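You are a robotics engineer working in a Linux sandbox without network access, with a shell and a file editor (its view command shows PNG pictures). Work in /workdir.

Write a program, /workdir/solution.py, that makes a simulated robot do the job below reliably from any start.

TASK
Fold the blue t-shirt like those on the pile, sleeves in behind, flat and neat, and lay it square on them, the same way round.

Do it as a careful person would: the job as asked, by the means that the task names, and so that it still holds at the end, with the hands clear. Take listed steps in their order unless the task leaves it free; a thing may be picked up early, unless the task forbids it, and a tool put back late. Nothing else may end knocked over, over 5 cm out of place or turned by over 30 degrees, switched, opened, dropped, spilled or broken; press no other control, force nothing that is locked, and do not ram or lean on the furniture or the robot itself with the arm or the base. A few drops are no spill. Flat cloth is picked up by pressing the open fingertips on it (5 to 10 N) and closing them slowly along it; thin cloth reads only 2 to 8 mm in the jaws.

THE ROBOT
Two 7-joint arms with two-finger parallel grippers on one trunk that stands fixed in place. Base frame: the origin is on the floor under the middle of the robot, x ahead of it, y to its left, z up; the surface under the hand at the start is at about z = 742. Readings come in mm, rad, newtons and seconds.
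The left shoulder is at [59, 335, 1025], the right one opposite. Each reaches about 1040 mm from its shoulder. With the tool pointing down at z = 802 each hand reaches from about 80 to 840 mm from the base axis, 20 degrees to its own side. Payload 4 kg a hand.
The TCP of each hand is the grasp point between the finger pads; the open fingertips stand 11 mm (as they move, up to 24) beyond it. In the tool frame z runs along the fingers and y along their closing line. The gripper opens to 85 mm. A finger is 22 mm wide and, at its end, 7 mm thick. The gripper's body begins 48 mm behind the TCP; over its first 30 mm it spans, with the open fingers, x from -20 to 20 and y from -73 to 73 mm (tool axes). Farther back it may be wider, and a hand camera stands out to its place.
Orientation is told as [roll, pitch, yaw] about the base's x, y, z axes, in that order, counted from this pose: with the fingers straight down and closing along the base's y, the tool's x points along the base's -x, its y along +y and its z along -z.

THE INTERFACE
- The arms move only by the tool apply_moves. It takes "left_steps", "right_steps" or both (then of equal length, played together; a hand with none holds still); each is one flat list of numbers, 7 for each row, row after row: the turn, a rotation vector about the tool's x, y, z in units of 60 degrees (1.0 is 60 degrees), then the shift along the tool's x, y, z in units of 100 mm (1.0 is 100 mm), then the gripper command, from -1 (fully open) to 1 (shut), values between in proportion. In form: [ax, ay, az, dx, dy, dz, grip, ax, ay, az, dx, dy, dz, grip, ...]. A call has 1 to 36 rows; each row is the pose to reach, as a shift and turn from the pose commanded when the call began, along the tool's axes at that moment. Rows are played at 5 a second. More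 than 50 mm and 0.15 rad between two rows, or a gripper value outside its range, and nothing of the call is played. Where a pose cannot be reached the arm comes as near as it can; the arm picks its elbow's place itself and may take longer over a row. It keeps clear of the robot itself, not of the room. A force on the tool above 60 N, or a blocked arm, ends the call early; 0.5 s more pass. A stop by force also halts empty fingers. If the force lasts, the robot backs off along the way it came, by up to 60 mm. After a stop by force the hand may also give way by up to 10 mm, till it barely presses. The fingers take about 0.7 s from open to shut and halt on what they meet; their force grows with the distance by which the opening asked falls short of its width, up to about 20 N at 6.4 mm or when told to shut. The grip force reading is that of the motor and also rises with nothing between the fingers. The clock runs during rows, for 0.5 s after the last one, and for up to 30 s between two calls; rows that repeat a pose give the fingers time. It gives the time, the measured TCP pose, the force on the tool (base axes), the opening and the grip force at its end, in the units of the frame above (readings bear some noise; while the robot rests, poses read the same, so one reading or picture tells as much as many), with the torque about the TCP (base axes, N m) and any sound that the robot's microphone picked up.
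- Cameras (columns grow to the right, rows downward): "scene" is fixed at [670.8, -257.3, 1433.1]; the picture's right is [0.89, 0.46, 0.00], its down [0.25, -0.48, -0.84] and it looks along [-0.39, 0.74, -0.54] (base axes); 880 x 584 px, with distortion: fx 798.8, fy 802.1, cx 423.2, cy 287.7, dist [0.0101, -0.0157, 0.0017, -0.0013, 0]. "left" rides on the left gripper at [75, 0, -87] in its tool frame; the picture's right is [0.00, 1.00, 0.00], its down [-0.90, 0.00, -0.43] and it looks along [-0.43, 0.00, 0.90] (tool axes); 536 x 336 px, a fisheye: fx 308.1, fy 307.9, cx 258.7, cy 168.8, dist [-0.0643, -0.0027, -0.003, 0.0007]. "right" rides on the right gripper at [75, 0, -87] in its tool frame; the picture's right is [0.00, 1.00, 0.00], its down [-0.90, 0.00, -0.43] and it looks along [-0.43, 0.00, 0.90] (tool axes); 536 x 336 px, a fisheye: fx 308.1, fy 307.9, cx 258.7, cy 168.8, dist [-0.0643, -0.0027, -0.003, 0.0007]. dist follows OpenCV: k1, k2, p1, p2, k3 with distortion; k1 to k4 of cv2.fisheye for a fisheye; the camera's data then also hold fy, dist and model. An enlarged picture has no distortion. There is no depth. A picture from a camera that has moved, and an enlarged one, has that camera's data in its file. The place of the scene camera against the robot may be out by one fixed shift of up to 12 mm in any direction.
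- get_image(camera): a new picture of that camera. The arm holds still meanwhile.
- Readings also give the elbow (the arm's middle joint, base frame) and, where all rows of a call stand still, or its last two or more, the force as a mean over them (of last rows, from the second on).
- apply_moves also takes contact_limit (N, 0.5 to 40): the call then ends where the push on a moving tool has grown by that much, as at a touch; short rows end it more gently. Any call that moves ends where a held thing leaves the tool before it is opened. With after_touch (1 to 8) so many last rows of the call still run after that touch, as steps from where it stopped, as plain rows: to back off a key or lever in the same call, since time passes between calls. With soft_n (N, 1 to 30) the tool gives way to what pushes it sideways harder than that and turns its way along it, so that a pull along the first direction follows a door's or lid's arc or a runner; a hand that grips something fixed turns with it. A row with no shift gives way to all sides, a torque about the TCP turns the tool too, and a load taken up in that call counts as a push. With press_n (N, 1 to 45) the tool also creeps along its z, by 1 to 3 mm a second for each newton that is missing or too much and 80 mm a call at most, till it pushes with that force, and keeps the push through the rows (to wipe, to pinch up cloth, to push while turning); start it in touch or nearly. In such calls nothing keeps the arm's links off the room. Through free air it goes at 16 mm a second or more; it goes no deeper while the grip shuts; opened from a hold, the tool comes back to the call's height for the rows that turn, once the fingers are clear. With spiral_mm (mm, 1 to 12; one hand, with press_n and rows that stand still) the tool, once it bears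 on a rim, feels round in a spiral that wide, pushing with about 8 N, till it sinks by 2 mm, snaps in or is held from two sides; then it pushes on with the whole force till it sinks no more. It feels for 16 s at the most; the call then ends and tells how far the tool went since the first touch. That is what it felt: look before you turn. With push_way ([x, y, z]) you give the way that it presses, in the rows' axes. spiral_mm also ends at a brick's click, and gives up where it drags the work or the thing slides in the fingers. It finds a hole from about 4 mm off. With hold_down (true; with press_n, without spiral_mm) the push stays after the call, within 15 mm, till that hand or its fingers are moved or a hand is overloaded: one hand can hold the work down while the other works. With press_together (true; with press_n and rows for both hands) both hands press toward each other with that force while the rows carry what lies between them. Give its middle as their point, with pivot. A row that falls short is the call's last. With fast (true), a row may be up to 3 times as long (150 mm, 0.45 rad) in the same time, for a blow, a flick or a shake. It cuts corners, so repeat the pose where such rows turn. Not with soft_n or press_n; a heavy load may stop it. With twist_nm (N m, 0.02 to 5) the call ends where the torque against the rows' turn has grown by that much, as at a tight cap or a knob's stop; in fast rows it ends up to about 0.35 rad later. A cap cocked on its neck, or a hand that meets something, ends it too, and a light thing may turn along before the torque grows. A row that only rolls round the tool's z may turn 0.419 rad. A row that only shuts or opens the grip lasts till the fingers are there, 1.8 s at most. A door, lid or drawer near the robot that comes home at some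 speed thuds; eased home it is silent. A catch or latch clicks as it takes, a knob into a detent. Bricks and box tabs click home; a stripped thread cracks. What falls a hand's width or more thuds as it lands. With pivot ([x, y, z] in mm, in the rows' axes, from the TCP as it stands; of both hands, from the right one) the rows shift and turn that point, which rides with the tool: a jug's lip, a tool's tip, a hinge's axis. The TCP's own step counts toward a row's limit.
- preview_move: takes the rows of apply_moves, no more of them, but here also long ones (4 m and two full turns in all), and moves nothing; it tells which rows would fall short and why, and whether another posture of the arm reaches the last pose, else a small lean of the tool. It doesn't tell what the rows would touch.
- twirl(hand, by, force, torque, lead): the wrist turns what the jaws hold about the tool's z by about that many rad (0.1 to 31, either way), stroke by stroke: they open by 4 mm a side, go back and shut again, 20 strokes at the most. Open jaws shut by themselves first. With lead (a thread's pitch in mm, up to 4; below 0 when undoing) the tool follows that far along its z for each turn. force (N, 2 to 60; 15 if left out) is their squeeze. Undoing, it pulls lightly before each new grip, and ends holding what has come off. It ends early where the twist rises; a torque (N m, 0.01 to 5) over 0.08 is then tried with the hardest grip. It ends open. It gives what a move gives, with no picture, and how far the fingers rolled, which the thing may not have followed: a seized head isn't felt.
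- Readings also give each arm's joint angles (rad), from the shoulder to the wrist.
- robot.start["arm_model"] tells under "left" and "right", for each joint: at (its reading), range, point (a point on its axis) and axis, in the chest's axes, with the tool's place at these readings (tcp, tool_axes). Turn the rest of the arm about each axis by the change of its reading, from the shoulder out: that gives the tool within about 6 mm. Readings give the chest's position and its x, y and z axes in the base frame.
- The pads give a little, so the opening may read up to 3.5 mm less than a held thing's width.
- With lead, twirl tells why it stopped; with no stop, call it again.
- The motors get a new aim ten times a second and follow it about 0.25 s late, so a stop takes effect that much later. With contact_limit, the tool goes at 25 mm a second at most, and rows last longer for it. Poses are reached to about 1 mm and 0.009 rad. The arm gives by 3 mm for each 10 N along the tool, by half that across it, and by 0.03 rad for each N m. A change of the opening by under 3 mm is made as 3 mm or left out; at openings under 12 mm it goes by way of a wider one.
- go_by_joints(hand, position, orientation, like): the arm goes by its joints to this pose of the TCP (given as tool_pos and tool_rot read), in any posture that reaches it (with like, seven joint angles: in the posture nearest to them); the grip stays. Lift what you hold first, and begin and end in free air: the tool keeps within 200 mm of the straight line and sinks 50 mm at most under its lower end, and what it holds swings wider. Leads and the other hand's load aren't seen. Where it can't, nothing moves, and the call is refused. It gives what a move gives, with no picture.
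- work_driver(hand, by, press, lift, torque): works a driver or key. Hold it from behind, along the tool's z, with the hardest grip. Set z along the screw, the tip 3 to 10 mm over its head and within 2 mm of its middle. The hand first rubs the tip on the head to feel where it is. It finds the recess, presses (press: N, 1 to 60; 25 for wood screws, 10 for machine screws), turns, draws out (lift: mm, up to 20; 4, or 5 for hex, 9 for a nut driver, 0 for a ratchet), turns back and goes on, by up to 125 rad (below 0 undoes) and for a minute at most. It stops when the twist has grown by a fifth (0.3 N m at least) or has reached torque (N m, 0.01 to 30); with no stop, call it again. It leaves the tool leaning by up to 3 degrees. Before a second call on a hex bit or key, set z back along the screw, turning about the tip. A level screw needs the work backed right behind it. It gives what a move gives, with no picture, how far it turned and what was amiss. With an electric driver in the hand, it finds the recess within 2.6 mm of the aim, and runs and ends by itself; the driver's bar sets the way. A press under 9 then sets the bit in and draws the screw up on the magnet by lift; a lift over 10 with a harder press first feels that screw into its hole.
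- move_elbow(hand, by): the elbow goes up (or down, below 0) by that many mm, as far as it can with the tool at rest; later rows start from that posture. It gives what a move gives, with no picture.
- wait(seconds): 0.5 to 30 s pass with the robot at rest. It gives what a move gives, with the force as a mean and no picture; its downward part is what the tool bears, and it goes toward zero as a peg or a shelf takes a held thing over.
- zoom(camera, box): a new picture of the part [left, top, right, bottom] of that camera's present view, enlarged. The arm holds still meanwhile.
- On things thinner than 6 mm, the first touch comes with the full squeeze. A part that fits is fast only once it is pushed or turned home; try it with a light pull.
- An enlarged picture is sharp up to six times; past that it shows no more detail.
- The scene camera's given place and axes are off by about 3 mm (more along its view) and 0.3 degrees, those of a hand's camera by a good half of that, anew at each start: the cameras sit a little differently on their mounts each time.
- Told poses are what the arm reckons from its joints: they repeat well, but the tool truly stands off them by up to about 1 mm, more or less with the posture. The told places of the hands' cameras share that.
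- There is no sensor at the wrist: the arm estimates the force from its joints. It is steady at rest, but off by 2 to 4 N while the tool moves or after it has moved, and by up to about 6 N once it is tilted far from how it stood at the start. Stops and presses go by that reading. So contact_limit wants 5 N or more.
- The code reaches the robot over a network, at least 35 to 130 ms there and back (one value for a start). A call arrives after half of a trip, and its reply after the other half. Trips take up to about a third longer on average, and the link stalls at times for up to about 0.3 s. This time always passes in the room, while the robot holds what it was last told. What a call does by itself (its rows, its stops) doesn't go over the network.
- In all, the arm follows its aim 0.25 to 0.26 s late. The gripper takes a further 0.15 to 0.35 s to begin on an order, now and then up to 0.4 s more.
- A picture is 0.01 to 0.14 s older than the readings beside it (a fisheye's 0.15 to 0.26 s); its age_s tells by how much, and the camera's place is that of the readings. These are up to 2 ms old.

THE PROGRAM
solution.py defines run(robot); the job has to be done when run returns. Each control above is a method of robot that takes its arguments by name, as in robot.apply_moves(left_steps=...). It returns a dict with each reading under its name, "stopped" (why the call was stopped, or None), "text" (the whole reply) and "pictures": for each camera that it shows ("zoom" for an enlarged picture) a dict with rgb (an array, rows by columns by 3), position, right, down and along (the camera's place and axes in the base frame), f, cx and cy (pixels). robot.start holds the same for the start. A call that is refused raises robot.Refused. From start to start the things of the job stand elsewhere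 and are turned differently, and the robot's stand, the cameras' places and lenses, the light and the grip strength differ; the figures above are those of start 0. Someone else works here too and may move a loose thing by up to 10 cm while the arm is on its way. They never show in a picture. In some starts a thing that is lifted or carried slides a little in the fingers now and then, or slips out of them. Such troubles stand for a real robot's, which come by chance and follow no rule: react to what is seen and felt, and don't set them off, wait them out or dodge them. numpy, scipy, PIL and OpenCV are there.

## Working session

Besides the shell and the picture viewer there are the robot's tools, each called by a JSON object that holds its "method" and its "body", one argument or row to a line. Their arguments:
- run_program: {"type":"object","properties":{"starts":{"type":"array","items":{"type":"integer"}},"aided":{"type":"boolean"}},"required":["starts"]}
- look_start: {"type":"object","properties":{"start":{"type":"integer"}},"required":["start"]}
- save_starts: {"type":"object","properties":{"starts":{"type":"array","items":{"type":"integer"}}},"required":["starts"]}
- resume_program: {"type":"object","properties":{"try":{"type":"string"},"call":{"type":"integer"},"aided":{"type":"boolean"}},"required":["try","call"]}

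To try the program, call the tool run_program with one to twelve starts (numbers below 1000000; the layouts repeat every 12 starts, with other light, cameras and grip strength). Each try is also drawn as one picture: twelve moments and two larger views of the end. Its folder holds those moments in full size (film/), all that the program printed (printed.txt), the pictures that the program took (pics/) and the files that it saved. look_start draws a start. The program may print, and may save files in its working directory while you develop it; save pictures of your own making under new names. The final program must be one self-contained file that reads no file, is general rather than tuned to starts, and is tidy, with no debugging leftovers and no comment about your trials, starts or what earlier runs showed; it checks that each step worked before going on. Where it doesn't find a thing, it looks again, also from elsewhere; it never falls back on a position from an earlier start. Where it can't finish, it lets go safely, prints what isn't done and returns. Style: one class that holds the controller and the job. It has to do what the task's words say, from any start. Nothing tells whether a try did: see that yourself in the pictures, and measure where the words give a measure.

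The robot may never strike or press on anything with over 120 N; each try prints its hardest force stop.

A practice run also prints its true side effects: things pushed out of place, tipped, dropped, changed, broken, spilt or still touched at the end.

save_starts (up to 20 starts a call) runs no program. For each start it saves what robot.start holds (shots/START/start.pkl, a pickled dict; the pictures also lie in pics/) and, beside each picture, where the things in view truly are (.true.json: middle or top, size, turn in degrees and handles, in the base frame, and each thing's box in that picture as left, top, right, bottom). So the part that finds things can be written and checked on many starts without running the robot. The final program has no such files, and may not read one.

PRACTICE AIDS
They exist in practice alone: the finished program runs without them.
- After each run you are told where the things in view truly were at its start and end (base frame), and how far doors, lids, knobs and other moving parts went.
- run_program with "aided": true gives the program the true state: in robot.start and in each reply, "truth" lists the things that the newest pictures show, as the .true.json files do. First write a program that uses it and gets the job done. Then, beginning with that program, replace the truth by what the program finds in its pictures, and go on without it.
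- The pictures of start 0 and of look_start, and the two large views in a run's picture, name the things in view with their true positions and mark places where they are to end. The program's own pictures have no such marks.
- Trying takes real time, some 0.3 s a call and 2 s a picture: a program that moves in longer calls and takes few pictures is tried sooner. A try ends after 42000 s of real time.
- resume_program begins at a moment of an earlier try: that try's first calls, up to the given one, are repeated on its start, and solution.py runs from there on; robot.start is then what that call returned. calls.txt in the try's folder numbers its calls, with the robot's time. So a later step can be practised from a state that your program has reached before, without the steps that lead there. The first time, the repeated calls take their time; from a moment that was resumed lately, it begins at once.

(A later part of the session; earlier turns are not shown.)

```bash
cd /workdir; sed -n 420,760p dev/core.py
```

```text
        out, sizes, found = bearing(self.outward(hand, xy)), np.arange(-48.0, 49, 4), []
        for skew in np.linspace(-give, give, 7) if give else (0,):
            for own in out + wrap(heading + skew + np.array([0, 180]) - out):
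                twist = max(abs(own - out), abs(own - later.get(hand, out)))
                if twist < 163:
                    good = self.arm_line(hand, np.array([*xy, z + 15]), fingers_for(sizes[:, None] * way(own)))[2]
                    cost = 25 * (skew / max(give, 1)) ** 2 + 0.3 * excess(twist - 90) + 2 * excess(twist - 135)
                    found += [(cost + abs(s), pose(xy, z + 11 * np.sin(np.radians(abs(s))), own, s * way(own)))
                              for s in sorted(sizes[good], key=abs)[:7]]
        return sorted(found, key=lambda f: f[0])[:70]

    def touching(self, places, z=TABLE, give=70, later=None):
        """The easiest poses in which hands touch their places, each (xy, heading), clear of each other.

        The headings may be off by `give`; `later` holds those that leave the wrists untwisted in what follows.
        """
        choices = [self.touching_poses(h, *p, z, give, later or {}) for h, p in places.items()]
        if not all(choices):
            raise Trouble("the cloth is out of reach")
        if len(places) == 1:
            return {h: choices[0][0][1] for h in places}
        first, second = (np.array([self.arm_points(h, p) for _, p in c]) for h, c in zip(places, choices))
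        gaps = cdist(np.vstack(first), np.vstack(second)).reshape(*first.shape[:2], *second.shape[:2]).min((1, 3))
        cost = np.add.outer(*([c for c, _ in choice] for choice in choices)) + excess(175 - gaps)
        best = np.unravel_index(np.argmin(cost), cost.shape)
        if gaps[best] < 115:
            raise Trouble("the arms are in each other's way")
        return {h: c[i][1] for h, c, i in zip(places, choices, best)}

    def pair(self, places, centre, facing=0.0, give=70):
        """Poses for pinching two places that are then taken to `centre`, abreast across the direction `facing`."""
        line = places["left"][0] - places["right"][0]
        goals = {h: centre + SIDE[h] * np.linalg.norm(line) / 2 * way(facing + 90) for h in HANDS}
        turn = facing - wrap(bearing(line) - 90)
        return self.touching(places, give=give, later={h: bearing(self.outward(h, goals[h])) - turn for h in HANDS})

    def pinch(self, places, gap=40.0, over=100.0, stages=1):
        """Presses the open fingertips on the cloth at these poses and shuts them along it."""
        above = {h: pose(p[:2], p[2] + over, p[3], p[4:6], gap) for h, p in places.items()}
        for hand, p in places.items():
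            above = {**self.out_of_the_way(OTHER[hand], p[1]), **above}
        self.move(above, {h: pose(z=p[2] + 42) for h, p in places.items()})
        self.attempt({h: pose(z=p[2] + 12) for h, p in places.items()}, contact_limit=15)
        if any(self.pose[h][2] > p[2] + 26 for h, p in places.items()):
            raise Trouble("the fingers did not get down to the cloth")
        self.move({**{h: pose(z=p[2] - 1) for h, p in places.items()}, "rows": 2})
        for _ in range(8):
            push = {h: self.reading[h + "_wrist_force"][2] for h in places}
            wrong = {h: f for h, f in push.items() if not 4.5 < f < 15}
            if not wrong:
                break
            self.move({h: pose(z=self.pose[h][2] + np.clip(0.35 * (f - 8), -3, 8)) for h, f in wrong.items()})
        self.move(*({h: pose(gap=g) for h in places} for g in np.linspace(gap, 0, stages + 1)[1:]),
                  {**{h: pose(z=self.pose[h][2] + 10) for h in places}, "rows": 2})
        if not all(self.holds(h) for h in places):
            raise Trouble("a pinch came up empty")

    def let_go(self, hands, brush=(0, 0)):
        """Opens the fingers, brushes over the pinched ridge to lay it flat, and rises."""
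        self.move({h: pose(gap=26) for h in hands},
                  {**{h: pose(self.pose[h][:2] + brush, self.pose[h][2] + 2) for h in hands}, "speed": 100},
                  {h: pose(z=self.pose[h][2] + 140) for h in hands})

    def recover(self):
        """Puts down whatever is held, on the free part of the table, and takes the arms back."""
        for hand in HANDS:
            if hand not in self.pose:
                self.take_up_posture(hand)
            self.take_pose_from_reading(hand, self.pose[hand][6])
        holding = [h for h in HANDS if self.pose[h][6] < 10 and self.holds(h)]
        if holding:
            self.view = self.side * max(self.side * self.middle, self.pile_edge(self.pile, self.pile_angle) + 280)
            holding = sorted(holding, key=lambda h: -SIDE[h] * self.view)[:1]
        self.attempt({h: pose(z=max(self.pose[h][2], TABLE + 250), gap=0 if h in holding else OPEN) for h in HANDS})
        for hand in holding:
            self.attempt({**self.out_of_the_way(OTHER[hand], self.pose[hand][1]), hand: pose(z=TABLE + 650)})
            self.attempt({**self.out_of_the_way(OTHER[hand], self.view),
                          hand: pose((self.near + 350, self.view), TABLE + 780, lean=(0, 0))}, {hand: pose(z=TABLE + 130)})
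            self.attempt({hand: pose(gap=OPEN)}, {hand: pose(z=self.pose[hand][2] + 100)})
        self.stand_back({h: self.lookout(np.clip(self.view, -300, 300) + 190 * SIDE[h]) for h in HANDS})

    # ------------------------------------------------------------------ seeing

    def picture(self, hand):
        """A picture from a hand's camera, once the arm has come to rest."""
        self.reading = self.robot.wait(seconds=0.5)
        return self.robot.get_image(camera=hand)["pictures"][hand]

    def picture_of(self, y, depth=340.0):
        """A picture from above the place y, by the hand on whose side that is."""
        hand, other = HANDS if y > 0 else HANDS[::-1]
        self.stand_back({hand: self.lookout(y, depth), other: self.lookout(SIDE[other] * max(350 - abs(y), 175))})
        return self.picture(hand)

    def pictures_of(self, y):
        """Two pictures, each of which shows what the fingers hide in the other."""
        return [self.picture_of(y + shift) for shift in sorted((175, -175), key=lambda s: -abs(y + s))]

    def cloth_in(self, pictures, z=TABLE + 3):
        """The cells that every picture which shows them shows as cloth, and the yellow and pale ones of them."""
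        views = [top_view(p, z) for p in pictures]
        ring, pale = np.any([print_in(*view) for view in views], axis=0)
        cloth = np.any([seen for _, seen in views], axis=0) & self.table
        for rgb, seen in views:
            cloth &= is_blue(rgb) | ~seen
        cloth = grown(grown(cloth, -3), 3)
        ring = grown(grown(ring & grown(cloth, 30), -4), 4)
        cloth = binary_fill_holes(grown(grown(cloth | ring, 8), -8))
        return cloth, ring, pale & grown(cloth, -12)

    def find_table(self, pictures):
        """The table is the large plain surface ahead, beyond the last step in shade; its sides run along x and y."""
        views = [top_view(p, TABLE) for p in pictures]
        ahead = box((550, 0), 0, (350, 400))
        plain = np.zeros_like(ahead)
        for own in (views[0::2], views[1::2]):
            sample = np.vstack([rgb[ahead & seen & ~is_blue(rgb)] for rgb, seen in own])
            for rgb, seen in own:
                plain |= (seen & (np.abs(tint(rgb) - np.median(tint(sample), axis=0)).sum(2) < 0.07)
                          & (rgb.sum(2) > 0.5 * np.median(sample.sum(1))))
        top = largest(grown(grown(plain, -15), 15), "the table")
        rows, columns = (np.flatnonzero(n > 0.3 * n.max()) for n in (top.sum(1), top[120:].sum(0)))
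        shades = np.hstack([np.where(seen & ~is_blue(rgb), np.log(rgb.sum(2) + 30), np.nan)[:150, columns]
                            for rgb, seen in views])
        step = np.abs(shades[6:] - shades[:-6])
        rims = np.flatnonzero((step > 0.08).sum(1) > 0.6 * np.isfinite(step).sum(1) + 10) - 2
        self.near, self.right = GRID[max(rows[0], 30, *rims), columns[0]]
        self.far, self.left = GRID[rows[-1], columns[-1]]
        self.table = np.zeros_like(top)
        self.table[:rows[-1], columns[0] - 4:columns[-1] + 5] = True

    def fit_pile(self, cloth, starts, free_size=False, tolerance=7):
        """Lays the pile's rectangle on the edges of the cloth, passing over whatever lies against it."""
        depth, along = depth_in(cloth), np.linspace(-0.4, 0.4, 12)[:, None]
        edges = np.vstack([along * [1, 0] + [0, 0.5], along * [1, 0] - [0, 0.5], along * [0, 1] - [0.5, 0],
                           [(0.5, 0.26), (0.5, -0.26)] * 3])

        def cost(p):
            d = depth(p[:2] + edges * (p[3:] if free_size else self.size) @ axes(p[2]))
            return np.mean(np.where(d < 0, -d, np.minimum(d, 12)))

        rough = min((descend(cost, np.r_[s, self.size][:3 + 2 * free_size], [20, 20, 6, 8, 8][:3 + 2 * free_size], 60)
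                     for s in starts), key=lambda r: r.fun)
        best = descend(cost, rough.x, np.full(len(rough.x), 4.0), 200)
        if best.fun > tolerance:
            raise Trouble("the pile is not in view")
        self.pile, self.pile_angle = best.x[:2], best.x[2]
        if free_size:
            self.size = best.x[3:]

    def find_pile(self, pictures):
        """The pile is the rectangle of cloth with the print near its middle."""
        cloth, ring, _ = self.cloth_in(pictures, self.top)
        centres = [GRID[b].mean(0) for b in blobs(grown(ring, 10), 2000)]
        if not centres:
            raise Trouble("the pile is not in view")
        self.fit_pile(cloth, [(*c, a) for c in centres for a in (-30, 0, 30)], tolerance=11)

    def over_pile(self, shift=0.0):
        return self.picture_of(self.pile[1] + shift, self.pile[0] + 15 - self.near)

    def height_of_pile(self, pictures):
        """The height at which two pictures of the pile agree best."""
        inside = box(self.pile, self.pile_angle, self.size - 50)

        def mismatch(z):
            (a, seen_a), (b, seen_b) = (top_view(p, z) for p in pictures)
            both = inside & seen_a & seen_b
            return np.abs(a - b)[both].mean() if both.any() else np.inf

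        rough = min(TABLE + np.arange(10, 120, 10), key=mismatch)
        return min(rough + np.arange(-6, 7, 3), key=mismatch)

    def measure_pile(self):
        """Height, size and place of the pile, from two views of it."""
        pictures = [self.over_pile(shift) for shift in (-90, 90)]
        self.find_pile(pictures)
        self.top = self.height_of_pile(pictures)
        self.fit_pile(self.cloth_in(pictures, self.top)[0], [(*self.pile, self.pile_angle)], free_size=True)

    def locate_pile(self, pushed=False):
        """Brings the pile's place up to date; where someone else has moved it, it is to end up there."""
        before = self.pile
        cloth = self.cloth_in([self.over_pile()], self.top)[0]
        shifts = [(0, 0), *(70 * way(a) for a in range(0, 360, 60))]
        try:
            self.fit_pile(cloth, [(*(self.pile + s), self.pile_angle) for s in shifts], tolerance=9)
        except Trouble:
            self.survey(self.find_pile)
        if not pushed and np.linalg.norm(self.pile - before) > 30:
            self.home = self.home[0] + self.pile - before, self.home[1]

    def survey(self, find):
        """Looks at the whole table, and from yet another place if `find` does not succeed with the pictures."""
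        pictures = []
        for places in (((600, 340), (-600, 340), (190, 205), (-190, 520)), ((190, 520), (-190, 205))):
            pictures += [self.picture_of(*place) for place in places]
            try:
                return find(pictures)
            except Trouble:
                continue
        raise Trouble("the pile is nowhere to be seen")

    def pile_shadow(self, pictures):
        """The cells of the table that the pile covers or hides."""
        corners = self.pile + CORNERS * (self.size + 24) / 2 @ axes(self.pile_angle)
        eyes = [p["position"] for p in pictures]
        return hull(np.vstack([corners, *(e[:2] + (corners - e[:2]) * (e[2] - TABLE) / (e[2] - self.top) for e in eyes)]))

    def see_shirt(self, pictures):
        """The loose shirt's shape on the table, whether any of its ring shows, and its print if all of that does."""
        cloth, ring, pale = self.cloth_in(pictures)
        shape = largest(cloth & ~self.pile_shadow(pictures), "the shirt")
        return shape, area(ring & shape) > 500, read_print(ring & shape, pale & shape)

    def find_shirt(self):
        """Like see_shirt, from over the shirt, which is searched for along the table; None if it is not there."""
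        places = [self.view, self.middle + 350, self.middle - 350]
        for _ in range(5):
            if not places:
                break
            self.view = np.clip(places.pop(0), -500, 500)
            try:
                found = self.see_shirt(self.pictures_of(self.view))
            except Trouble:
                continue
            y = np.clip(GRID[found[0]][:, 1].mean(), -500, 500)
            if abs(y - self.view) < 260:
                return found
            places.insert(0, y)
        return None

    def set_up(self):
        """Finds the table and the pile, and on which side of the pile there is more room."""
        def find(pictures):
            self.find_table(pictures)
            self.find_pile(pictures)
            self.measure_pile()

        for hand in HANDS:
            if hand not in self.pose:
                self.take_up_posture(hand)
        self.survey(find)
        self.side = 1 if self.pile[1] < (self.left + self.right) / 2 else -1
        self.home = self.pile, self.pile_angle
        self.middle = self.view = self.side * self.work_line(*self.home)

    # ------------------------------------------------------------------ moving the pile

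    def pile_edge(self, pile, angle):
        """How far a pile at these places reaches towards the side on which the shirt is spread."""
        return self.side * pile[..., 1] + np.abs(axes(angle)[..., 1]) @ self.size / 2

    def table_edge(self):
        return self.left if self.side > 0 else -self.right

    def work_line(self, pile, angle):
        """How far towards its side the middle of the spread shirt lies, with the pile at these places."""
        return np.maximum(self.pile_edge(pile, angle) + 435, min(0, self.table_edge() - 440))

    def crowding(self, pile, angle):
        """How much a pile at these places is in the way of spreading the shirt."""
        line = self.work_line(pile, angle)
        return 5 * excess(line - 490) + 10 * excess(line + 410 - self.table_edge())

    def awkwardness(self, pile, angle):
        """How hard it is to lay the shirt on a pile at these places."""
        ends = self.long_fold() - ((COLLAR - CROSS_FOLD) / 2, 0)
        inner, outer = (self.hands_at(*(pile + end * (1, s) @ axes(angle) for end in ends)) for s in (1, -1))
        return (2 * self.strain(inner, 770, 255) + 4 * self.strain(outer, 975)
                + 3 * excess(self.pile_edge(pile, angle) + 440 - self.table_edge())
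                + 1.5 * excess(self.pile_edge(pile, angle) - max(self.pile_edge(self.pile, self.pile_angle), -150)))

    def displacement(self, pile, angle):
        """How far a pile at these places is out of its own."""
        distance = np.linalg.norm(pile - self.home[0], axis=-1)
        return 3 * excess(distance - 15) + 5 * excess(np.abs(angle - self.home[1]) - 7)

    def push_path(self, way_round, length, turn, share):
        """The pile's place and angle, and the place of the fingers, part of the way along pushes."""
        angle = self.pile_angle + share * turn
        pile = self.pile + (share * length * way(way_round + (self.pile_angle + angle) / 2).T).T
        return pile, angle, pile - ((self.size[way_round // 90 % 2] / 2 + 10) * way(way_round + angle).T).T

    def best_push(self, cost):
        """The push (way round the pile, length and turn) that lowers the cost of its place most, or None."""
        pushes = way_round, length, turn = np.mgrid[0:360:90, 20:520:10, -30:31:3].reshape(3, -1)
        pile, angle, end = self.push_path(*pushes, 1)
        start = self.push_path(*pushes, 0)[2] - 35 * way(way_round + self.pile_angle)
        reach = np.min([np.maximum(*(np.linalg.norm(p - s[:2], axis=1) for p in (start, end)))
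                        for s in self.shoulder.values()], axis=0)
        off_table = excess((self.near + 160, self.right + 130) - pile) + excess(pile - (self.far - 200, self.left - 130))
        total = (cost(pile, angle) + 45 + 0.1 * length + 0.5 * np.abs(turn) + 0.5 * excess(reach - 720)
                 + 20 * off_table.sum(1) + np.where((np.abs(turn) > 0.11 * length) | (reach > 850), np.inf, 0))
        best = np.argmin(total)
        return pushes[:, best] if total[best] < cost(self.pile, self.pile_angle) else None

    def push_pile(self, push):
        """Slides the pile along an arc, with the open fingers flat against its side."""
        piles, angles, path = self.push_path(*push, np.linspace(0, 1, 5))
        normals = angles + push[0]
        hand = min(HANDS, key=lambda h: np.linalg.norm(path - self.shoulder[h][:2], axis=1).max())
        out = bearing(self.outward(hand, path[2]))
        headings = normals - normals[2] + out + wrap(normals[2] - out, 180)
        ahead = way(normals)
        self.move({**self.out_of_the_way(OTHER[hand], path[np.argmin(SIDE[hand] * path[:, 1]), 1]),
                   hand: pose(path[0] - 35 * ahead[0], self.top + 160, headings[0], 4 * ahead[0], OPEN)},
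                  {hand: pose(z=self.top + 15)})
        if self.attempt({hand: pose(z=TABLE + 12)}, contact_limit=12):
            self.pile, self.pile_angle = piles[-1], angles[-1]
            self.attempt(*({hand: pose(p, None, h, 4 * a)} for p, h, a in zip(path, headings, ahead)),
                         {hand: pose(path[-1] - 25 * ahead[-1])}, speed=110)
        self.move({hand: pose(z=self.top + 160)})
        self.locate_pile(pushed=True)

    def shift_pile(self, cost):
        """Pushes the pile as long as that is worth while by the cost of its place; returns whether it did."""
        for count in range(4):
            push = self.best_push(cost)
            if push is None:
                return count > 0
            self.push_pile(push)
        return True

    def make_room(self):
        """Pushes the pile aside if the shirt cannot be spread beside it; returns whether it did."""
        pushed = self.crowding(self.pile, self.pile_angle) > 150 and self.shift_pile(
            lambda *place: self.crowding(*place) + 0.3 * self.awkwardness(*place) + 0.05 * self.displacement(*place))
        self.middle = self.side * self.work_line(self.pile, self.pile_angle)
        return pushed

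    # ------------------------------------------------------------------ handling the hanging shirt

    def span(self):
        return np.linalg.norm(self.pose["left"][:3] - self.pose["right"][:3])

    def between(self):
        return (self.pose["left"][:3] + self.pose["right"][:3]) / 2

    def facing(self):
        """The direction across the line between the hands."""
```

```bash
cd /workdir; sed -n 760,1075p dev/core.py; cat dev/hooks.py
```

```text
        """The direction across the line between the hands."""
        return wrap(bearing(self.pose["left"][:2] - self.pose["right"][:2]) - 90)

    def abreast(self, centre, z, width, facing=0.0):
        """A leg that holds the shirt's edge across the direction `facing` without twisting it."""
        places = {h: centre + SIDE[h] * width / 2 * way(facing + 90) for h in HANDS}
        z = min(z, *(1040 + 0.85 * np.linalg.norm(p - self.shoulder[h][:2]) for h, p in places.items()))
        leg = {h: pose(p, z, self.pose[h][3] + facing - self.facing(), (0, 0), 0) for h, p in places.items()}
        for hand in sorted(HANDS, key=lambda h: leg[h][0]):
            leg[hand][4:6] = self.easy_lean(hand, leg[hand][:3], self.arm_points(OTHER[hand], leg[OTHER[hand]]))
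        return leg

    def swing(self, centre, z, width, facing=0.0, start=None):
        """Legs that take the held edge to a new place, from `start` if given, and turn it on the way."""
        now = np.r_[self.between() if start is None else start, self.span(), self.facing()]
        steps = np.linspace(now, np.r_[centre, z, width, facing], 2 + int(abs(facing - now[4]) / 25))
        return [self.abreast(p[:2], *p[2:]) for p in steps[1:]]

    def farthest(self, width, z, reach=985):
        """How far ahead the hands can hold the shirt at height z."""
        aside = [np.hypot(self.middle + SIDE[h] * width / 2 - s[1], z - s[2]) for h, s in self.shoulder.items()]
        return min(self.far - 60, self.shoulder["left"][0] + np.sqrt(reach ** 2 - max(aside) ** 2))

    def stretch(self, centre, z, width):
        """Widens the hold until the held edge is taut; returns the width at which it just is."""
        def pull():
            return (self.reading["right_wrist_force"][1] - self.reading["left_wrist_force"][1]) / 2

        slack = min(pull(), 0.5)
        for _ in range(12):
            if pull() - slack > 2.3 or width >= 800:
                break
            width = min(width + (10 if pull() - slack > 1.4 else 20), 800)
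            self.carry(HANDS, self.abreast(centre, z, width))
        return width - excess(pull() - slack - 2) / 0.3

    def lay_down(self, start, end, length, width, facing=0.0):
        """Lays the hanging shirt on the table along the way from `start` to `end`, and lets go."""
        along, run = unit(end - start), np.linalg.norm(end - start)
        self.carry(HANDS, *({**leg, "speed": 250} for leg in self.swing(start, TABLE + length + 20, width, facing)),
                   {"rows": 2}, self.abreast(start + 40 * along, TABLE + min(length - 30, run - 70), width, facing),
                   self.abreast(end - 55 * along, TABLE + 40, width, facing),
                   {**self.abreast(end, TABLE + 10, width, facing), "speed": 200}, speed=350)
        self.let_go(HANDS, 25 * along)
        self.view = (start[1] + end[1]) / 2

    def lay_out(self, length):
        """Lifts the shirt by two corners, pulls it taut and lays it out towards the robot."""
        width, z = self.span(), TABLE + length + 130
        centre = np.array([self.farthest(width, z) - 90, self.middle])
        self.carry(HANDS, self.abreast(centre - (70, 0), 0.4 * TABLE + 0.6 * z, width - 50),
                   self.abreast(centre, z, width - 25), self.abreast(centre, z, width))
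        width, end = self.stretch(centre, z, width), self.near + 55
        start = min(end + length + 50, self.farthest(width, TABLE + length + 20))
        self.lay_down(np.array([start, self.middle]), np.array([end, self.middle]), length, width)

    # ------------------------------------------------------------------ spreading

    def lane(self, hand):
        """From which y to which a hand can trail the shirt towards its own side."""
        ends = self.side * np.array([self.pile_edge(self.pile, self.pile_angle), self.table_edge()])
        low, high = sorted(SIDE[hand] * ends)
        start = max(low + 50, -230)
        return SIDE[hand] * start, SIDE[hand] * min(start + LANE, high - 40)

    def trail(self, hand):
        """Hangs the shirt from one hand and trails it out on the table; returns the corner at its far end."""
        side, other, x = SIDE[hand], OTHER[hand], 520 + (self.near - 180) / 2
        start, end = self.lane(hand)
        down = [{hand: pose((x, start + share * (end - start)), TABLE + 820 - 690 * share), "speed": speed}
                for share, speed in ((0.05, 130), (0.2, 270), (1, 400))]
        down[-1][other] = self.lookout(start + side * 120, x - self.near)
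        self.carry([hand], {hand: pose(z=self.pose[hand][2] + 200)},
                   {hand: pose((x, start), TABLE + 820, lean=(0, 0)), other: self.lookout(start - side * 400)},
                   {"rows": 3}, *down)
        shape = self.see_shirt([self.picture(other)])[0]
        points = rim(shape)
        return corner(shape, points[np.argmax(np.linalg.norm(points - self.pose[hand][:2], axis=1))])

    def take_up(self, shape):
        """Pinches an outlying bit of the shirt with the hand that has room to trail it.

        Taken on the hand's own side, the shirt comes down with the same face up again; else with the other.
        """
        points = rim(shape)[::3]
        offsets = points - points.mean(0)
        outlying = (np.linalg.norm(offsets, axis=1) - 0.3 * offsets[:, 0] + self.chance.normal(0, 5, len(points))
                    - 10 * excess(self.near + 10 - points[:, 0]))
        efforts = {h: np.linalg.norm(points - self.shoulder[h][:2], axis=1) for h in HANDS}
        hand = max(HANDS, key=lambda h: SIDE[h] * np.diff(self.lane(h))[0] - 9 * excess(efforts[h].min() - 760))
        bias = (0.5 if self.face_up else -0.5) * SIDE[hand] * offsets[:, 1]
        point = points[np.argmax(outlying + bias - 0.7 * excess(np.abs(efforts[hand] - 520) - 260))]
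        self.pinch(self.touching({hand: corner(shape, point)}), over=170)
        return hand

    def shake_out(self, shape):
        """Finds opposite corners of the shirt by letting it hang, and lays it out from them."""
        hand = self.take_up(shape)
        for enough in (600, np.inf, 0) if area(shape) > 150e3 else (740, 650, 650, 0):
            tip = self.trail(hand)
            if np.linalg.norm([*tip[0], TABLE] - self.pose[hand][:3]) > enough:
                break
            self.move({hand: pose(z=TABLE + 60)}, {hand: pose(gap=50)}, {hand: pose(z=TABLE + 200)})
            self.pinch(self.touching({hand: tip}))
        self.pinch(self.touching({OTHER[hand]: tip}))
        self.lay_out(500)

    def sleeves_of(self, shape):
        """Both sleeve tips, left one first, if the shirt lies as a triangle with a sleeve at its apex; else None."""
        points = rim(shape)
        apex = points[np.argmax(points[:, 0])]
        ends = [points[np.argmax(points @ (-0.5, s))] for s in (1, -1)]
        near, far = sorted(ends, key=lambda p: np.linalg.norm(p - apex))
        self.note("triangle", apex[0] - (near[0] + far[0]) / 2, *(np.linalg.norm(a - b) for a, b in ((near, far), (apex, far), (apex, near))))
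        if (apex[0] - (near[0] + far[0]) / 2 < 340 or np.linalg.norm(near - far) < 728
                or np.linalg.norm(apex - far) < 585 or area(shape) < 150e3):
            return None
        return sorted((apex, far), key=lambda p: -p[1])

    def spread(self, shape, sleeves):
        """Lays the shirt out from both sleeves, which turns it over."""
        self.pinch(self.pair({h: corner(shape, p) for h, p in zip(HANDS, sleeves)}, np.array([500, self.middle])))
        self.lay_out(560)

    # ------------------------------------------------------------------ folding

    def long_fold(self):
        """Where the halved shirt is pinched on its long fold line, as seen from the middle of the cross fold."""
        aside = self.side * (self.size[1] / 2 - 8)
        return np.array([(10, aside), (SHOULDER - CROSS_FOLD - 24, aside)])

    def hands_at(self, fold_end, collar_end):
        """The hand that comes from the shirt's side of the pile takes the collar end of the long fold."""
        return dict(zip(HANDS[::-self.side], (fold_end, collar_end)))

    def place_for_halving(self):
        """Where and across which direction the cross fold is put down, so that the long fold can be taken next."""
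        places = [(self.pile, self.pile_angle)]
        push = self.best_push(self.awkwardness)
        if push is not None:
            places.append(self.push_path(*push, 1)[:2])
        in_pile = depth_in(hull(np.vstack([p + CORNERS * self.size / 2 @ axes(a) for p, a in places])))
        folds = np.mgrid[self.near:self.far:20, self.right:self.left:20].reshape(2, -1).T
        folds = folds[self.side * folds[:, 1] > self.pile_edge(*places[-1])]
        low, high = (self.near + 15, self.right - 30), (self.far - 40, self.left + 30)
        choices = []
        for facing in range(-70, 71, 10):
            frame = axes(facing + 180)
            outline = folds[:, None] + np.vstack([HALVED, HALVED * (1, -1)]) @ frame
            seams = {h: folds + SIDE[h] * HALF_WIDTH * way(facing + 90) for h in HANDS}
            cost = (self.strain(seams, 740) + self.strain({h: p + 400 * frame[0] for h, p in seams.items()}, 830)
                    + 2 * self.strain(self.hands_at(*(folds + p @ frame for p in self.long_fold())), 690)
                    + 6 * (excess(low - outline) + excess(outline - high)).max((1, 2))
                    + 10 * excess(in_pile(outline.reshape(-1, 2)).reshape(len(folds), -1).max(1) + 40)
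                    + 0.7 * abs(facing + 30 * self.side) + 0.05 * np.abs(folds[:, 1] - self.middle))
            choices.append((cost.min(), folds[np.argmin(cost)], facing))
        self.note("halving cost", min(c[0] for c in choices))
        return min(choices, key=lambda c: c[0])[1:]

    def halve(self, shape, hem, angle, across):
        """Lifts the shirt by both side seams and lays it down on its lower half."""
        seams = hem + (CROSS_FOLD - 10) * way(angle) + np.outer((-1, 1), across)
        seams += np.outer((depth_in(shape)(seams) - 11) * (-1, 1), unit(across))
        fold, facing = self.place_for_halving()
        self.pinch(self.pair({h: (p, angle + 90) for h, p in zip(HANDS, seams)}, fold, facing, give=15), gap=36)
        width, length = self.span() + 10, COLLAR - CROSS_FOLD + 10
        start = fold - (length + 31) * way(facing)
        lifted = 0.6 * self.between()[:2] + 0.4 * start
        self.carry(HANDS, self.abreast(lifted, TABLE + length + 100, width, self.facing()), speed=300)
        self.lay_down(start, fold, length, width, facing)
        self.face_up = False

    def long_fold_on(self, shape, emblem):
        """The ends of the long fold line and the length of the shirt if it lies neatly halved, else None."""
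        fold, angle, across, miss = fit_end(shape, 55, emblem[1] + np.arange(-8, 9, 4))
        angle = emblem[1] + 0.7 * wrap(bearing(across) - 90 - emblem[1])
        frame, aside = axes(angle), self.long_fold()[0, 1]
        local, (start, offset) = ((p - emblem[0]) @ frame.T for p in (GRID[shape], fold))
        line = local[np.abs(local[:, 1] - aside) < 10, 0]
        self.note("halved", miss, start, offset, wrap(angle - emblem[1]), local[:, 0].max(), len(line) and (line.min(), line.max()))
        if (miss > 7 or abs(start + RING - CROSS_FOLD) > 22 or abs(offset) > 25 or not len(line)
                or abs(local[:, 0].max() - COLLAR + RING) > 28 or np.ptp(line) < 280):
            return None
        hem = RING + 2 * start
        ends = line.min() + 11, min(hem - 28, line.max() - 18, SHOULDER - RING - 24)
        return [(emblem[0] + (d, aside) @ frame, angle) for d in ends], COLLAR - RING - line.min()

    def fold_onto_pile(self, ends, length):
        """Hangs the halved shirt from its long fold line and lays it on the pile in a zigzag."""
        facing, frame = self.pile_angle - 90 * self.side, axes(self.pile_angle)
        self.pinch(self.pair(self.hands_at(*ends), self.pile, facing, give=12), gap=34, stages=3)
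        width, half = self.span() + 7, self.size[1] / 2 + 4
        along = 10 + (width - length) / 2

        def over(aside):
            return self.pile + (along, self.side * aside) @ frame

        lifted = np.r_[self.between()[:2] - 130 * self.side * way(ends[0][1] + 90), self.top + 490]
        lifted[0] += excess(470 - lifted[0])
        self.carry(HANDS, self.abreast(lifted[:2], lifted[2], width, self.facing()),
                   *self.swing(over(half), lifted[2], width, facing, lifted), {"rows": 3}, speed=260)
        self.carry(HANDS, self.abreast(over(-35), self.top + 385, width, facing), {"rows": 3},
                   self.abreast(over(-half), self.top + 2 * half - 12, width, facing), {"rows": 2},
                   self.abreast(over(0), self.top + half, width, facing),
                   self.abreast(over(half - 22), self.top + 26, width, facing), speed=150)
        self.let_go(HANDS, 25 * self.side * frame[1])

    def inspect(self):
        """Measures the pile with the shirt on it; returns what is amiss, or None."""
        pictures = [self.over_pile(shift) for shift in (-70, 70)]
        top = self.height_of_pile(pictures)
        cloth, ring, pale = self.cloth_in(pictures, (top + self.top) / 2)
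        outline = (rim(largest(cloth, "the pile")) - self.pile) @ axes(self.pile_angle).T
        emblem = read_print(*self.cloth_in(pictures, top)[1:])
        self.note("inspect", top, outline.min(0) + self.size / 2, outline.max(0) - self.size / 2,
                  emblem and ((emblem[0] - self.pile) @ axes(self.pile_angle).T, emblem[1] - self.pile_angle))
        if top < self.top + 5 or emblem is None:
            return "the shirt does not lie face up on the pile"
        if (np.abs(outline).max(0) - self.size / 2).max() > 28:
            return "the shirt sticks out from the pile"
        offset = (emblem[0] - self.pile) @ axes(self.pile_angle).T - (RING - (CROSS_FOLD + COLLAR) / 2, 0)
        if np.abs(offset).max() > 25 or abs(wrap(emblem[1] - self.pile_angle)) > 10:
            return "the shirt does not lie square on the pile"
        return None

    def take_off_pile(self):
        """Takes the shirt off the pile and puts it back on the table."""
        hand = "left" if self.pile[1] > 0 else "right"
        place = self.pile + self.chance.normal(0, 25, 2), self.pile_angle
        self.pinch(self.touching({hand: place}, self.top + 16), over=170)
        self.recover()

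    # ------------------------------------------------------------------ the job

    def note(self, *a):
        pass

    def may_try(self, step):
        """Counts a try of a step; after a few the shirt is shaken out anew instead."""
        self.tries[step] += 1
        return self.tries[step] <= 3

    def advance(self):
        """Does the step that the shirt's state calls for; returns whether the shirt now is on the pile."""
        found = self.find_shirt()
        if found is None:
            self.take_off_pile()
            return False
        shape, ring, emblem = found
        halved = emblem and area(shape) < 260e3 and self.long_fold_on(shape, emblem)
        if halved and self.may_try("long fold"):
            self.locate_pile()
            if self.shift_pile(self.awkwardness):
                return False
            self.face_up = True
            self.fold_onto_pile(*halved)
            return True
        hem, angle, across, miss = fit_end(shape, CROSS_FOLD + 20, range(150, 211, 10))
        self.note("hem", hem, angle, across, miss)
        if miss < 6 and area(shape) > 210e3 and self.may_try("cross fold"):
            self.halve(shape, hem, angle, across)
        elif not self.make_room():
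            sleeves = self.sleeves_of(shape)
            if sleeves:
                self.face_up = not ring
            if sleeves and self.face_up and self.may_try("sleeves"):
                self.spread(shape, sleeves)
            else:
                self.tries.clear()
                self.shake_out(shape)
        return False

    def safely(self, step):
        """Runs a step; if it fails, says why and lets go. Returns whether it went through, and its result."""
        try:
            return True, step()
        except (Trouble, self.robot.Refused) as trouble:
            print("Setback:", trouble)
            if step != self.recover:
                self.safely(self.recover)
            return False, None

    def elapsed(self):
        return self.reading["time"] - self.robot.start["time"]

    def run(self):
        if not any(self.safely(self.set_up)[0] for _ in range(3)):
            print("Not done: the table and the pile were not found.")
            return
        fault = "the shirt is not folded"
        for _ in range(60):
            if fault is None or self.elapsed() > LAST_STEP:
                break
            went, on_pile = self.safely(self.advance)
            if not went:
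                self.safely(self.locate_pile)
            if on_pile:
                went, fault = self.safely(self.inspect)
                fault = fault if went else "the shirt could not be checked"
                if fault and self.elapsed() > LAST_START:
                    break
                if fault:
                    print("Setback:", fault)
                    self.safely(self.take_off_pile)
        self.safely(lambda: self.shift_pile(self.displacement))
        if fault:
            print(f"Not done: {fault}.")
        if np.linalg.norm(self.pile - self.home[0]) > 45:
            print("Not done: the pile is not back in its place.")


def run(robot):
    Folder(robot).run()


# ---- development log
import time as _time, builtins as _b
_log = open("log.txt", "w", buffering=1); _t0 = _time.time(); _n = [0]
def _p(self, *a): _b.print(f"[{_time.time()-_t0:.0f} t={self.reading['time']:.1f}]", *a, file=_log)
def _r(v):
    if isinstance(v, np.ndarray) and v.size > 20: return "mask"
    if isinstance(v, dict): return {k[0]: _r(x) for k, x in v.items()} if "rgb" not in v else "pic"
    if isinstance(v, (tuple, list)): return [_r(x) for x in v]
    if isinstance(v, np.ndarray): return [int(round(x)) for x in v.ravel() if x == x]
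    return round(float(v), 1) if isinstance(v, (float, np.floating)) else v
def _wrap(name, after=None):
    f = getattr(Folder, name)
    def g(self, *a, **k):
        if after is None: _p(self, ">", name, *_r(a), *(f"{x}={_r(y)}" for x, y in k.items()))
        try: out = f(self, *a, **k)
        except Trouble as e: _p(self, "TROUBLE in", name, e); raise
        if after: after(self, out, *a, **k)
        return out
    setattr(Folder, name, g)
def _mv(self, out, *a, **k):
    L = self.reading
    _p(self, "  mv", *(f"{h[0]}{_r(self.pose[h])} F{L[h+'_wrist_force'][0]:.0f},{L[h+'_wrist_force'][1]:.0f},{L[h+'_wrist_force'][2]:.0f} w{L[h+'_width']} e{_r(L[h+'_tool_pos'] - self.frame[h][0])} q{[round(float(x), 1) for x in L[h+'_joint angles']]}".replace(", ", ",") for h in HANDS if any(h in l for l in a)), "" if out else ("CUT", L["stopped"], [v for k, v in L.items() if "reach" in k]), L.get("sound", ""))
_last = {}
def _save(self, pics, z, y, polys=(), shape=None):
    vs = [top_view(p, z) for p in pics]; w = [s[..., None] * (1e3 if i == 0 else 1.) for i, (v, s) in enumerate(vs)]
    im = (sum(v * x for (v, s), x in zip(vs, w)) / (sum(w) + 1e-6)).astype(np.uint8)[..., ::-1].copy()
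    for P, c in (*([(rim(shape), (0, 0, 255))] if shape is not None else []), *((p, (0, 255, 0)) for p in polys)): cv2.polylines(im, [np.round((P - ORIGIN) / CELL)[:, ::-1].astype(np.int32)], False, c, 1)
    c = int((y - ORIGIN[1]) / CELL); r = int((self.near - 40 - ORIGIN[0]) / CELL); im = im[r:r + 320, c - 200:c + 200][::-1, ::-1].copy()
    cv2.putText(im, f"{self.reading['time']:.0f}", (2, 14), 0, .5, (0, 0, 255)); cv2.imwrite(f"top_{_n[0]:02d}.png", im)
def _see(self, out, pics):
    _n[0] += 1; _p(self, "see", _n[0], "area", int(area(out[0]) / 1000), "ring", out[1], _r(out[2])); _last["see"] = pics, TABLE + 3, self.view; _last["shape"] = out[0]; _save(self, *_last["see"], shape=out[0])
def _note(self, *a):
    _p(self, *_r(a))
    if a[0] == "hem" and a[4] < 12: _save(self, *_last["see"], [a[1] + np.array([(336, 1), (0, 1), (0, -1), (336, -1)]) @ [way(a[2]), a[3]]], _last["shape"])
    if a[0] == "inspect" and hasattr(self.robot, "verdict"): _p(self, self.robot.verdict())
    if a[0] == "inspect": _n[0] += 1; _save(self, [_last["pic"]], a[1], self.pile[1], [self.pile + CORNERS[[0, 1, 2, 3, 0]] * self.size / 2 @ axes(self.pile_angle)])
Folder.note = _note
def _pl(self, out, *a, **k): _p(self, "pile", *_r((self.pile, self.pile_angle, self.size, self.top)))
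def _plan(self, out, *a): _p(self, "plan", *_r((self.near, self.far, self.right, self.left, self.middle, out)))
for _k in "pinch trail spread shake_out lay_out lay_down halve fold_onto_pile push_pile take_off_pile recover take_up_posture".split(): _wrap(_k)
for _k, _f in dict(attempt=_mv, see_shirt=_see, find_pile=_pl, measure_pile=_pl, locate_pile=_pl, set_up=_plan, place_for_halving=_plan, inspect=_plan).items(): _wrap(_k, _f)
import os as _os, inspect as _i
def _shot(self, out, *a, **k):
    if not hasattr(self.robot, "verdict") and {"halve", "fold_onto_pile"} & {f.function for f in _i.stack(0)}:
        _p(self, "  scene"); self.robot.get_image(camera="scene")
_wrap("carry", _shot)
if _os.environ.get("STOP"):
    def _stop(self, *a): raise SystemExit
    for _k in _os.environ["STOP"].split(): setattr(Folder, _k, _stop)
for _kv in _os.environ.get("SET", "").split():
    globals()[_kv.split("=")[0]] = float(_kv.split("=")[1])
def _picture(self, hand):
    self.reading = self.robot.wait(seconds=0.5); reply = self.robot.get_image(camera=hand); _last["pic"] = reply["pictures"][hand]
    for T in reply.get("truth", ()):
        if "own_corners" in T:
            s = str({k: np.round(v).astype(int).tolist() for k, v in T.items() if k in ("own_corners", "neck", "corners", "top_z")})
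            if s != _last.get("truth"): _p(self, "  truth", s); _last["truth"] = s
    return _last["pic"]
Folder.picture = _picture
LAST_START = float(_os.environ.get("LAST_START", 0)); LAST_STEP = float(_os.environ.get("LAST_STEP", 300))
def run(robot):
    try: Folder(robot).run()
    except (TimeoutError, SystemExit): raise
    except Exception:
        import traceback; print("Traceback", traceback.format_exc()[-900:])
```

```bash
cd /workdir; for s in 121 123; do echo == $s; grep -n -A14 "> halve" runs/011_start$s/log.txt | cut -c1-260 | head -60; done
```

```text
== 121
119:[4206 t=199.8] > halve mask [723, -82] -176.5 [18, -234]
120-[4206 t=199.8] halving cost 23.0
121-[4206 t=199.8] plan 175.0 867.5 -1142.5 352.5 -87.5 [[595, -2], -50]
122-[4206 t=199.8] > pinch {'l': [400, 123, 742, 94, 0, 0], 'r': [434, -319, 742, 94, 0, 0]} gap=36
123-[4218 t=202.8]   mv l[400,123,784,94,0,0,36] F-1,0,0 w35.5 e[2,2,-1] q[0.9,0.6,0.5,2.0,-0.4,0.6,-1.8] r[434,-319,784,94,0,0,36] F-0,2,-2 w35.9 e[3,1,1] q[-0.4,0.6,-0.6,2.1,0.6,0.6,1.1]  
124-[4245 t=204.6]   mv l[400,123,754,94,0,0,36] F-0,0,2 w35.5 e[2,2,-2] q[0.8,0.7,0.4,2.0,-0.5,0.6,-1.7] r[434,-319,754,94,0,0,36] F1,-0,-1 w35.9 e[3,0,1] q[-0.3,0.7,-0.5,2.1,0.6,0.5,1.0]  
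125-[4284 t=205.6]   mv l[400,123,741,94,0,0,36] F-2,2,10 w35.9 e[3,1,3] q[0.8,0.7,0.4,2.0,-0.5,0.5,-1.7] r[434,-319,741,94,0,0,36] F1,-0,7 w35.9 e[4,0,3] q[-0.3,0.7,-0.5,2.1,0.6,0.5,1.0]  
126-[4355 t=207.5]   mv l[400,123,751,94,0,0,0] F-0,2,-0 w0.0 e[2,2,-1] q[0.8,0.7,0.4,2.0,-0.5,0.5,-1.7] r[434,-319,751,94,0,0,0] F2,1,1 w0.0 e[3,0,0] q[-0.3,0.7,-0.5,2.1,0.6,0.5,1.0]  
127-[4355 t=207.5] TROUBLE in pinch a pinch came up empty
128-[4355 t=207.5] TROUBLE in halve a pinch came up empty
129-[4355 t=207.5] > recover
130-[4383 t=208.7]   mv l[402,125,992,93,0,0,85] F-0,0,-1 w85.1 e[0,0,0] q[0.9,0.3,0.5,1.7,-0.1,1.2,-2.0] r[437,-319,992,94,0,0,85] F1,-1,0 w85.1 e[-1,0,1] q[-0.5,0.3,-0.7,1.8,0.2,1.2,1.4]  
131-[4394 t=211.7]   mv l[511,102,1260,0,11,0,85] F-1,1,-1 w85.1 e[1,1,-1] q[0.5,0.4,-0.1,0.7,0.2,1.8,-0.5] r[511,-278,1260,0,11,0,85] F0,-1,1 w85.1 e[-1,-1,0] q[0.2,0.3,0.1,0.8,0.0,1.8,-0.1]  
132-[4403 t=214.3]   mv l[511,175,1260,0,11,0,85] F-1,-0,0 w85.1 e[0,1,-1] q[0.3,0.3,-0.1,0.8,0.1,1.8,-0.4] r[487,-741,1260,0,8,0,85] F1,-0,-2 w85.1 e[-1,1,0] q[-0.7,0.5,0.2,0.6,-0.3,1.7,0.8]  
133-[4410 t=215.4]   truth {'corners': [[737, -323, 744], [697, 153, 757], [215, 268, 747], [232, -470, 747]], 'top_z': 769, 'own_corners': [[737, -323, 744], [697, 153, 757], [211, 254, 765], [247, -457, 749]], 'neck': [334, -91, 748]}
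--
139:[4437 t=222.2] > halve mask [720, -84] -177.5 [18, -235]
140-[4437 t=222.2] halving cost 18.5
141-[4437 t=222.2] plan 175.0 867.5 -1142.5 352.5 -87.5 [[595, -22], -50]
142-[4437 t=222.2] > pinch {'l': [397, 129, 742, 92, 0, 0], 'r': [431, -320, 742, 92, 0, 0]} gap=36
143-[4452 t=225.9]   mv l[397,129,784,92,0,0,36] F-2,0,0 w36.3 e[0,0,-1] q[0.7,0.6,0.2,2.0,-0.2,0.6,-1.9] r[431,-320,784,92,0,0,36] F1,-1,-1 w36.3 e[0,-1,0] q[-0.3,0.6,-0.4,2.1,0.4,0.6,1.2]  
144-[4464 t=227.7]   mv l[397,129,754,92,0,0,36] F0,0,1 w36.3 e[-1,0,0] q[0.7,0.6,0.2,2.0,-0.3,0.5,-1.9] r[431,-320,754,92,0,0,36] F1,-0,0 w35.9 e[0,0,0] q[-0.2,0.6,-0.4,2.1,0.5,0.5,1.1]  
145-[4490 t=228.7]   mv l[397,129,741,92,0,0,36] F-1,3,7 w36.3 e[0,0,3] q[0.7,0.7,0.2,2.0,-0.3,0.5,-1.9] r[431,-320,741,92,0,0,36] F-1,0,8 w36.3 e[0,0,3] q[-0.2,0.7,-0.3,2.1,0.5,0.5,1.1]  
146-[4585 t=230.6]   mv l[397,129,751,92,0,0,0] F0,1,-1 w0.0 e[0,-1,0] q[0.7,0.6,0.2,2.0,-0.3,0.5,-1.9] r[431,-320,751,92,0,0,0] F1,1,0 w0.0 e[0,0,0] q[-0.2,0.6,-0.4,2.1,0.5,0.5,1.1]  
147-[4585 t=230.6] TROUBLE in pinch a pinch came up empty
148-[4585 t=230.6] TROUBLE in halve a pinch came up empty
149-[4585 t=230.6] > recover
150-[4619 t=232.0]   mv l[397,128,992,93,0,0,85] F-0,0,-1 w85.1 e[0,0,0] q[0.8,0.2,0.3,1.7,-0.1,1.2,-2.1] r[431,-320,992,93,0,0,85] F0,0,-0 w84.7 e[1,-1,0] q[-0.4,0.2,-0.5,1.8,0.1,1.2,1.5]  
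151-[4629 t=234.4]   mv l[511,102,1260,0,11,0,85] F-1,0,-0 w85.1 e[1,-1,-1] q[0.5,0.4,-0.0,0.7,0.1,1.8,-0.5] r[511,-278,1260,0,11,0,85] F1,-1,-1 w84.7 e[1,-1,0] q[0.3,0.3,0.3,0.8,-0.1,1.8,-0.1]  
152-[4636 t=236.2]   mv l[511,175,1260,0,11,0,85] F-1,-0,-0 w85.1 e[1,-1,0] q[0.4,0.3,0.0,0.8,0.1,1.8,-0.3] r[487,-740,1260,0,8,0,85] F0,-0,-0 w84.7 e[-2,-2,-1] q[-0.7,0.5,0.4,0.6,-0.4,1.7,0.9]  
153-[4643 t=237.2]   truth {'corners': [[734, -324, 744], [697, 151, 757], [215, 268, 747], [232, -470, 747]], 'top_z': 769, 'own_corners': [[734, -324, 744], [697, 151, 757], [211, 254, 765], [247, -457, 749]], 'neck': [334, -91, 748]}
--
159:[4674 t=243.8] > halve mask [720, -86] -178.2 [18, -235]
160-[4674 t=243.8] halving cost 18.5
161-[4674 t=243.8] plan 175.0 867.5 -1142.5 352.5 -87.5 [[595, -22], -50]
162-[4674 t=243.8] > pinch {'l': [397, 127, 742, 92, 0, 0], 'r': [431, -317, 742, 92, 0, 0]} gap=36
163-[4691 t=247.7]   mv l[397,127,784,92,0,0,36] F0,2,-2 w35.9 e[0,1,0] q[0.7,0.6,0.3,2.0,-0.3,0.6,-1.9] r[431,-317,784,92,0,0,36] F1,-1,-2 w35.5 e[-1,1,0] q[-0.2,0.6,-0.3,2.1,0.3,0.6,1.2]  
164-[4708 t=249.5]   mv l[397,127,754,92,0,0,36] F1,-0,0 w35.9 e[-1,1,0] q[0.7,0.6,0.2,2.0,-0.3,0.5,-1.9] r[431,-317,754,92,0,0,36] F2,-0,0 w35.5 e[-1,1,0] q[-0.2,0.6,-0.3,2.1,0.4,0.5,1.2]  
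165-[4746 t=250.5]   mv l[397,127,741,92,0,0,36] F1,0,7 w35.9 e[0,0,3] q[0.7,0.7,0.2,2.0,-0.3,0.5,-1.9] r[431,-317,741,92,0,0,36] F0,-0,7 w35.9 e[0,1,3] q[-0.2,0.7,-0.3,2.1,0.4,0.4,1.2]  
166-[4860 t=252.9]   mv l[397,127,751,92,0,0,0] F-0,0,-1 w0.0 e[0,1,-1] q[0.7,0.6,0.2,2.0,-0.3,0.5,-1.9] r[431,-317,751,92,0,0,0] F-1,-0,1 w1.9 e[0,0,0] q[-0.2,0.6,-0.3,2.1,0.4,0.5,1.2]  
167-[4860 t=252.9] TROUBLE in pinch a pinch came up empty
168-[4860 t=252.9] TROUBLE in halve a pinch came up empty
169-[4860 t=252.9] > recover
170-[4925 t=254.3]   mv l[397,127,992,92,0,0,85] F-0,-0,-1 w85.1 e[0,0,0] q[0.8,0.2,0.3,1.7,-0.1,1.2,-2.0] r[431,-317,992,92,0,0,0] F2,0,-1 w1.9 e[0,0,-1] q[-0.3,0.2,-0.4,1.7,0.1,1.2,1.5]  
171-[5005 t=256.1]   mv r[431,-317,1392,92,0,0,0] F4,-1,-2 w1.9 e[1,-2,-1] q[-0.3,0.0,-0.4,0.7,-0.0,1.9,1.6]  
172-[5209 t=260.6]   mv l[511,332,1260,0,11,0,85] F-2,0,0 w85.1 e[0,0,0] q[-0.3,0.3,-0.5,0.8,0.2,1.9,-0.1] r[525,-88,872,92,0,0,0] F1,-1,0 w1.9 e[1,0,0] q[0.2,0.7,-0.5,1.4,0.4,1.1,0.8]  
173-[5266 t=261.8]   mv r[525,-88,972,92,0,0,85] F1,1,-1 w85.1 e[1,-1,0] q[0.2,0.6,-0.6,1.3,0.3,1.3,0.9]  
== 123
106:[3155 t=196.8] > halve mask [780, 503] -176.4 [10, -238]
107-[3155 t=196.8] halving cost 145.6
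108-[3155 t=196.8] plan 227.5 970.0 -247.5 1247.5 490.2 [[608, 292], -30]
109-[3155 t=196.8] > pinch {'l': [466, 711, 742, 94, 0, 0], 'r': [484, 252, 743, 94, 0, 4]} gap=36
110-[3167 t=200.6]   mv l[466,711,784,94,0,0,36] F0,-1,0 w36.7 e[-4,0,2] q[-0.4,0.9,0.7,1.4,-0.6,1.0,-0.4] r[484,252,785,94,0,4,36] F1,0,1 w35.9 e[2,2,2] q[0.9,1.2,-0.2,0.5,0.1,1.4,0.7]  
111-[3181 t=202.3]   mv l[466,711,754,94,0,0,36] F0,-2,1 w36.7 e[-4,1,1] q[-0.4,0.9,0.7,1.4,-0.6,1.0,-0.4] r[484,252,755,94,0,4,36] F1,0,1 w35.9 e[2,2,2] q[0.9,1.3,-0.2,0.5,0.1,1.3,0.7]  
112-[3222 t=204.1]   mv l[466,711,741,94,0,0,36] F2,-1,3 w36.7 e[-4,1,3] q[-0.4,1.0,0.6,1.5,-0.6,0.9,-0.4] r[484,252,742,94,0,4,36] F0,-2,3 w36.3 e[2,3,2] q[0.9,1.3,-0.2,0.6,0.1,1.3,0.7]  
113-[3242 t=204.9]   mv l[466,711,739,94,0,0,36] F0,-2,7 w36.7 e[-4,1,5] q[-0.4,1.0,0.6,1.5,-0.6,0.9,-0.4] r[484,252,740,94,0,4,36] F1,-1,4 w36.3 e[2,2,4] q[0.9,1.3,-0.2,0.6,0.1,1.3,0.7]  
114-[3261 t=205.7]   mv r[484,252,739,94,0,4,36] F1,-2,5 w36.3 e[2,3,5] q[0.9,1.3,-0.2,0.6,0.1,1.3,0.7]  
115-[3306 t=207.4]   mv l[466,711,749,94,0,0,0] F-0,-1,-0 w0.0 e[-4,1,1] q[-0.4,0.9,0.6,1.5,-0.6,1.0,-0.4] r[484,252,749,94,0,4,0] F1,0,1 w3.1 e[2,2,1] q[0.9,1.3,-0.2,0.5,0.1,1.3,0.7]  
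116-[3306 t=207.4] TROUBLE in pinch a pinch came up empty
117-[3306 t=207.4] TROUBLE in halve a pinch came up empty
118-[3306 t=207.4] > recover
119-[3375 t=209.5]   mv l[462,712,992,94,0,0,85] F0,-1,2 w85.0 e[-1,-1,0] q[-0.4,0.7,0.8,1.1,-0.5,1.5,-0.6] r[486,255,992,93,0,4,0] F1,-1,1 w3.1 e[0,-1,-3] q[0.9,0.9,-0.2,0.5,0.1,1.5,0.7]  
120-[3431 t=211.1]   mv r[486,255,1392,93,0,4,0] F1,0,-1 w3.1 e[0,-1,-4] q[0.8,0.5,-0.2,0.5,0.1,1.2,0.7]  
```

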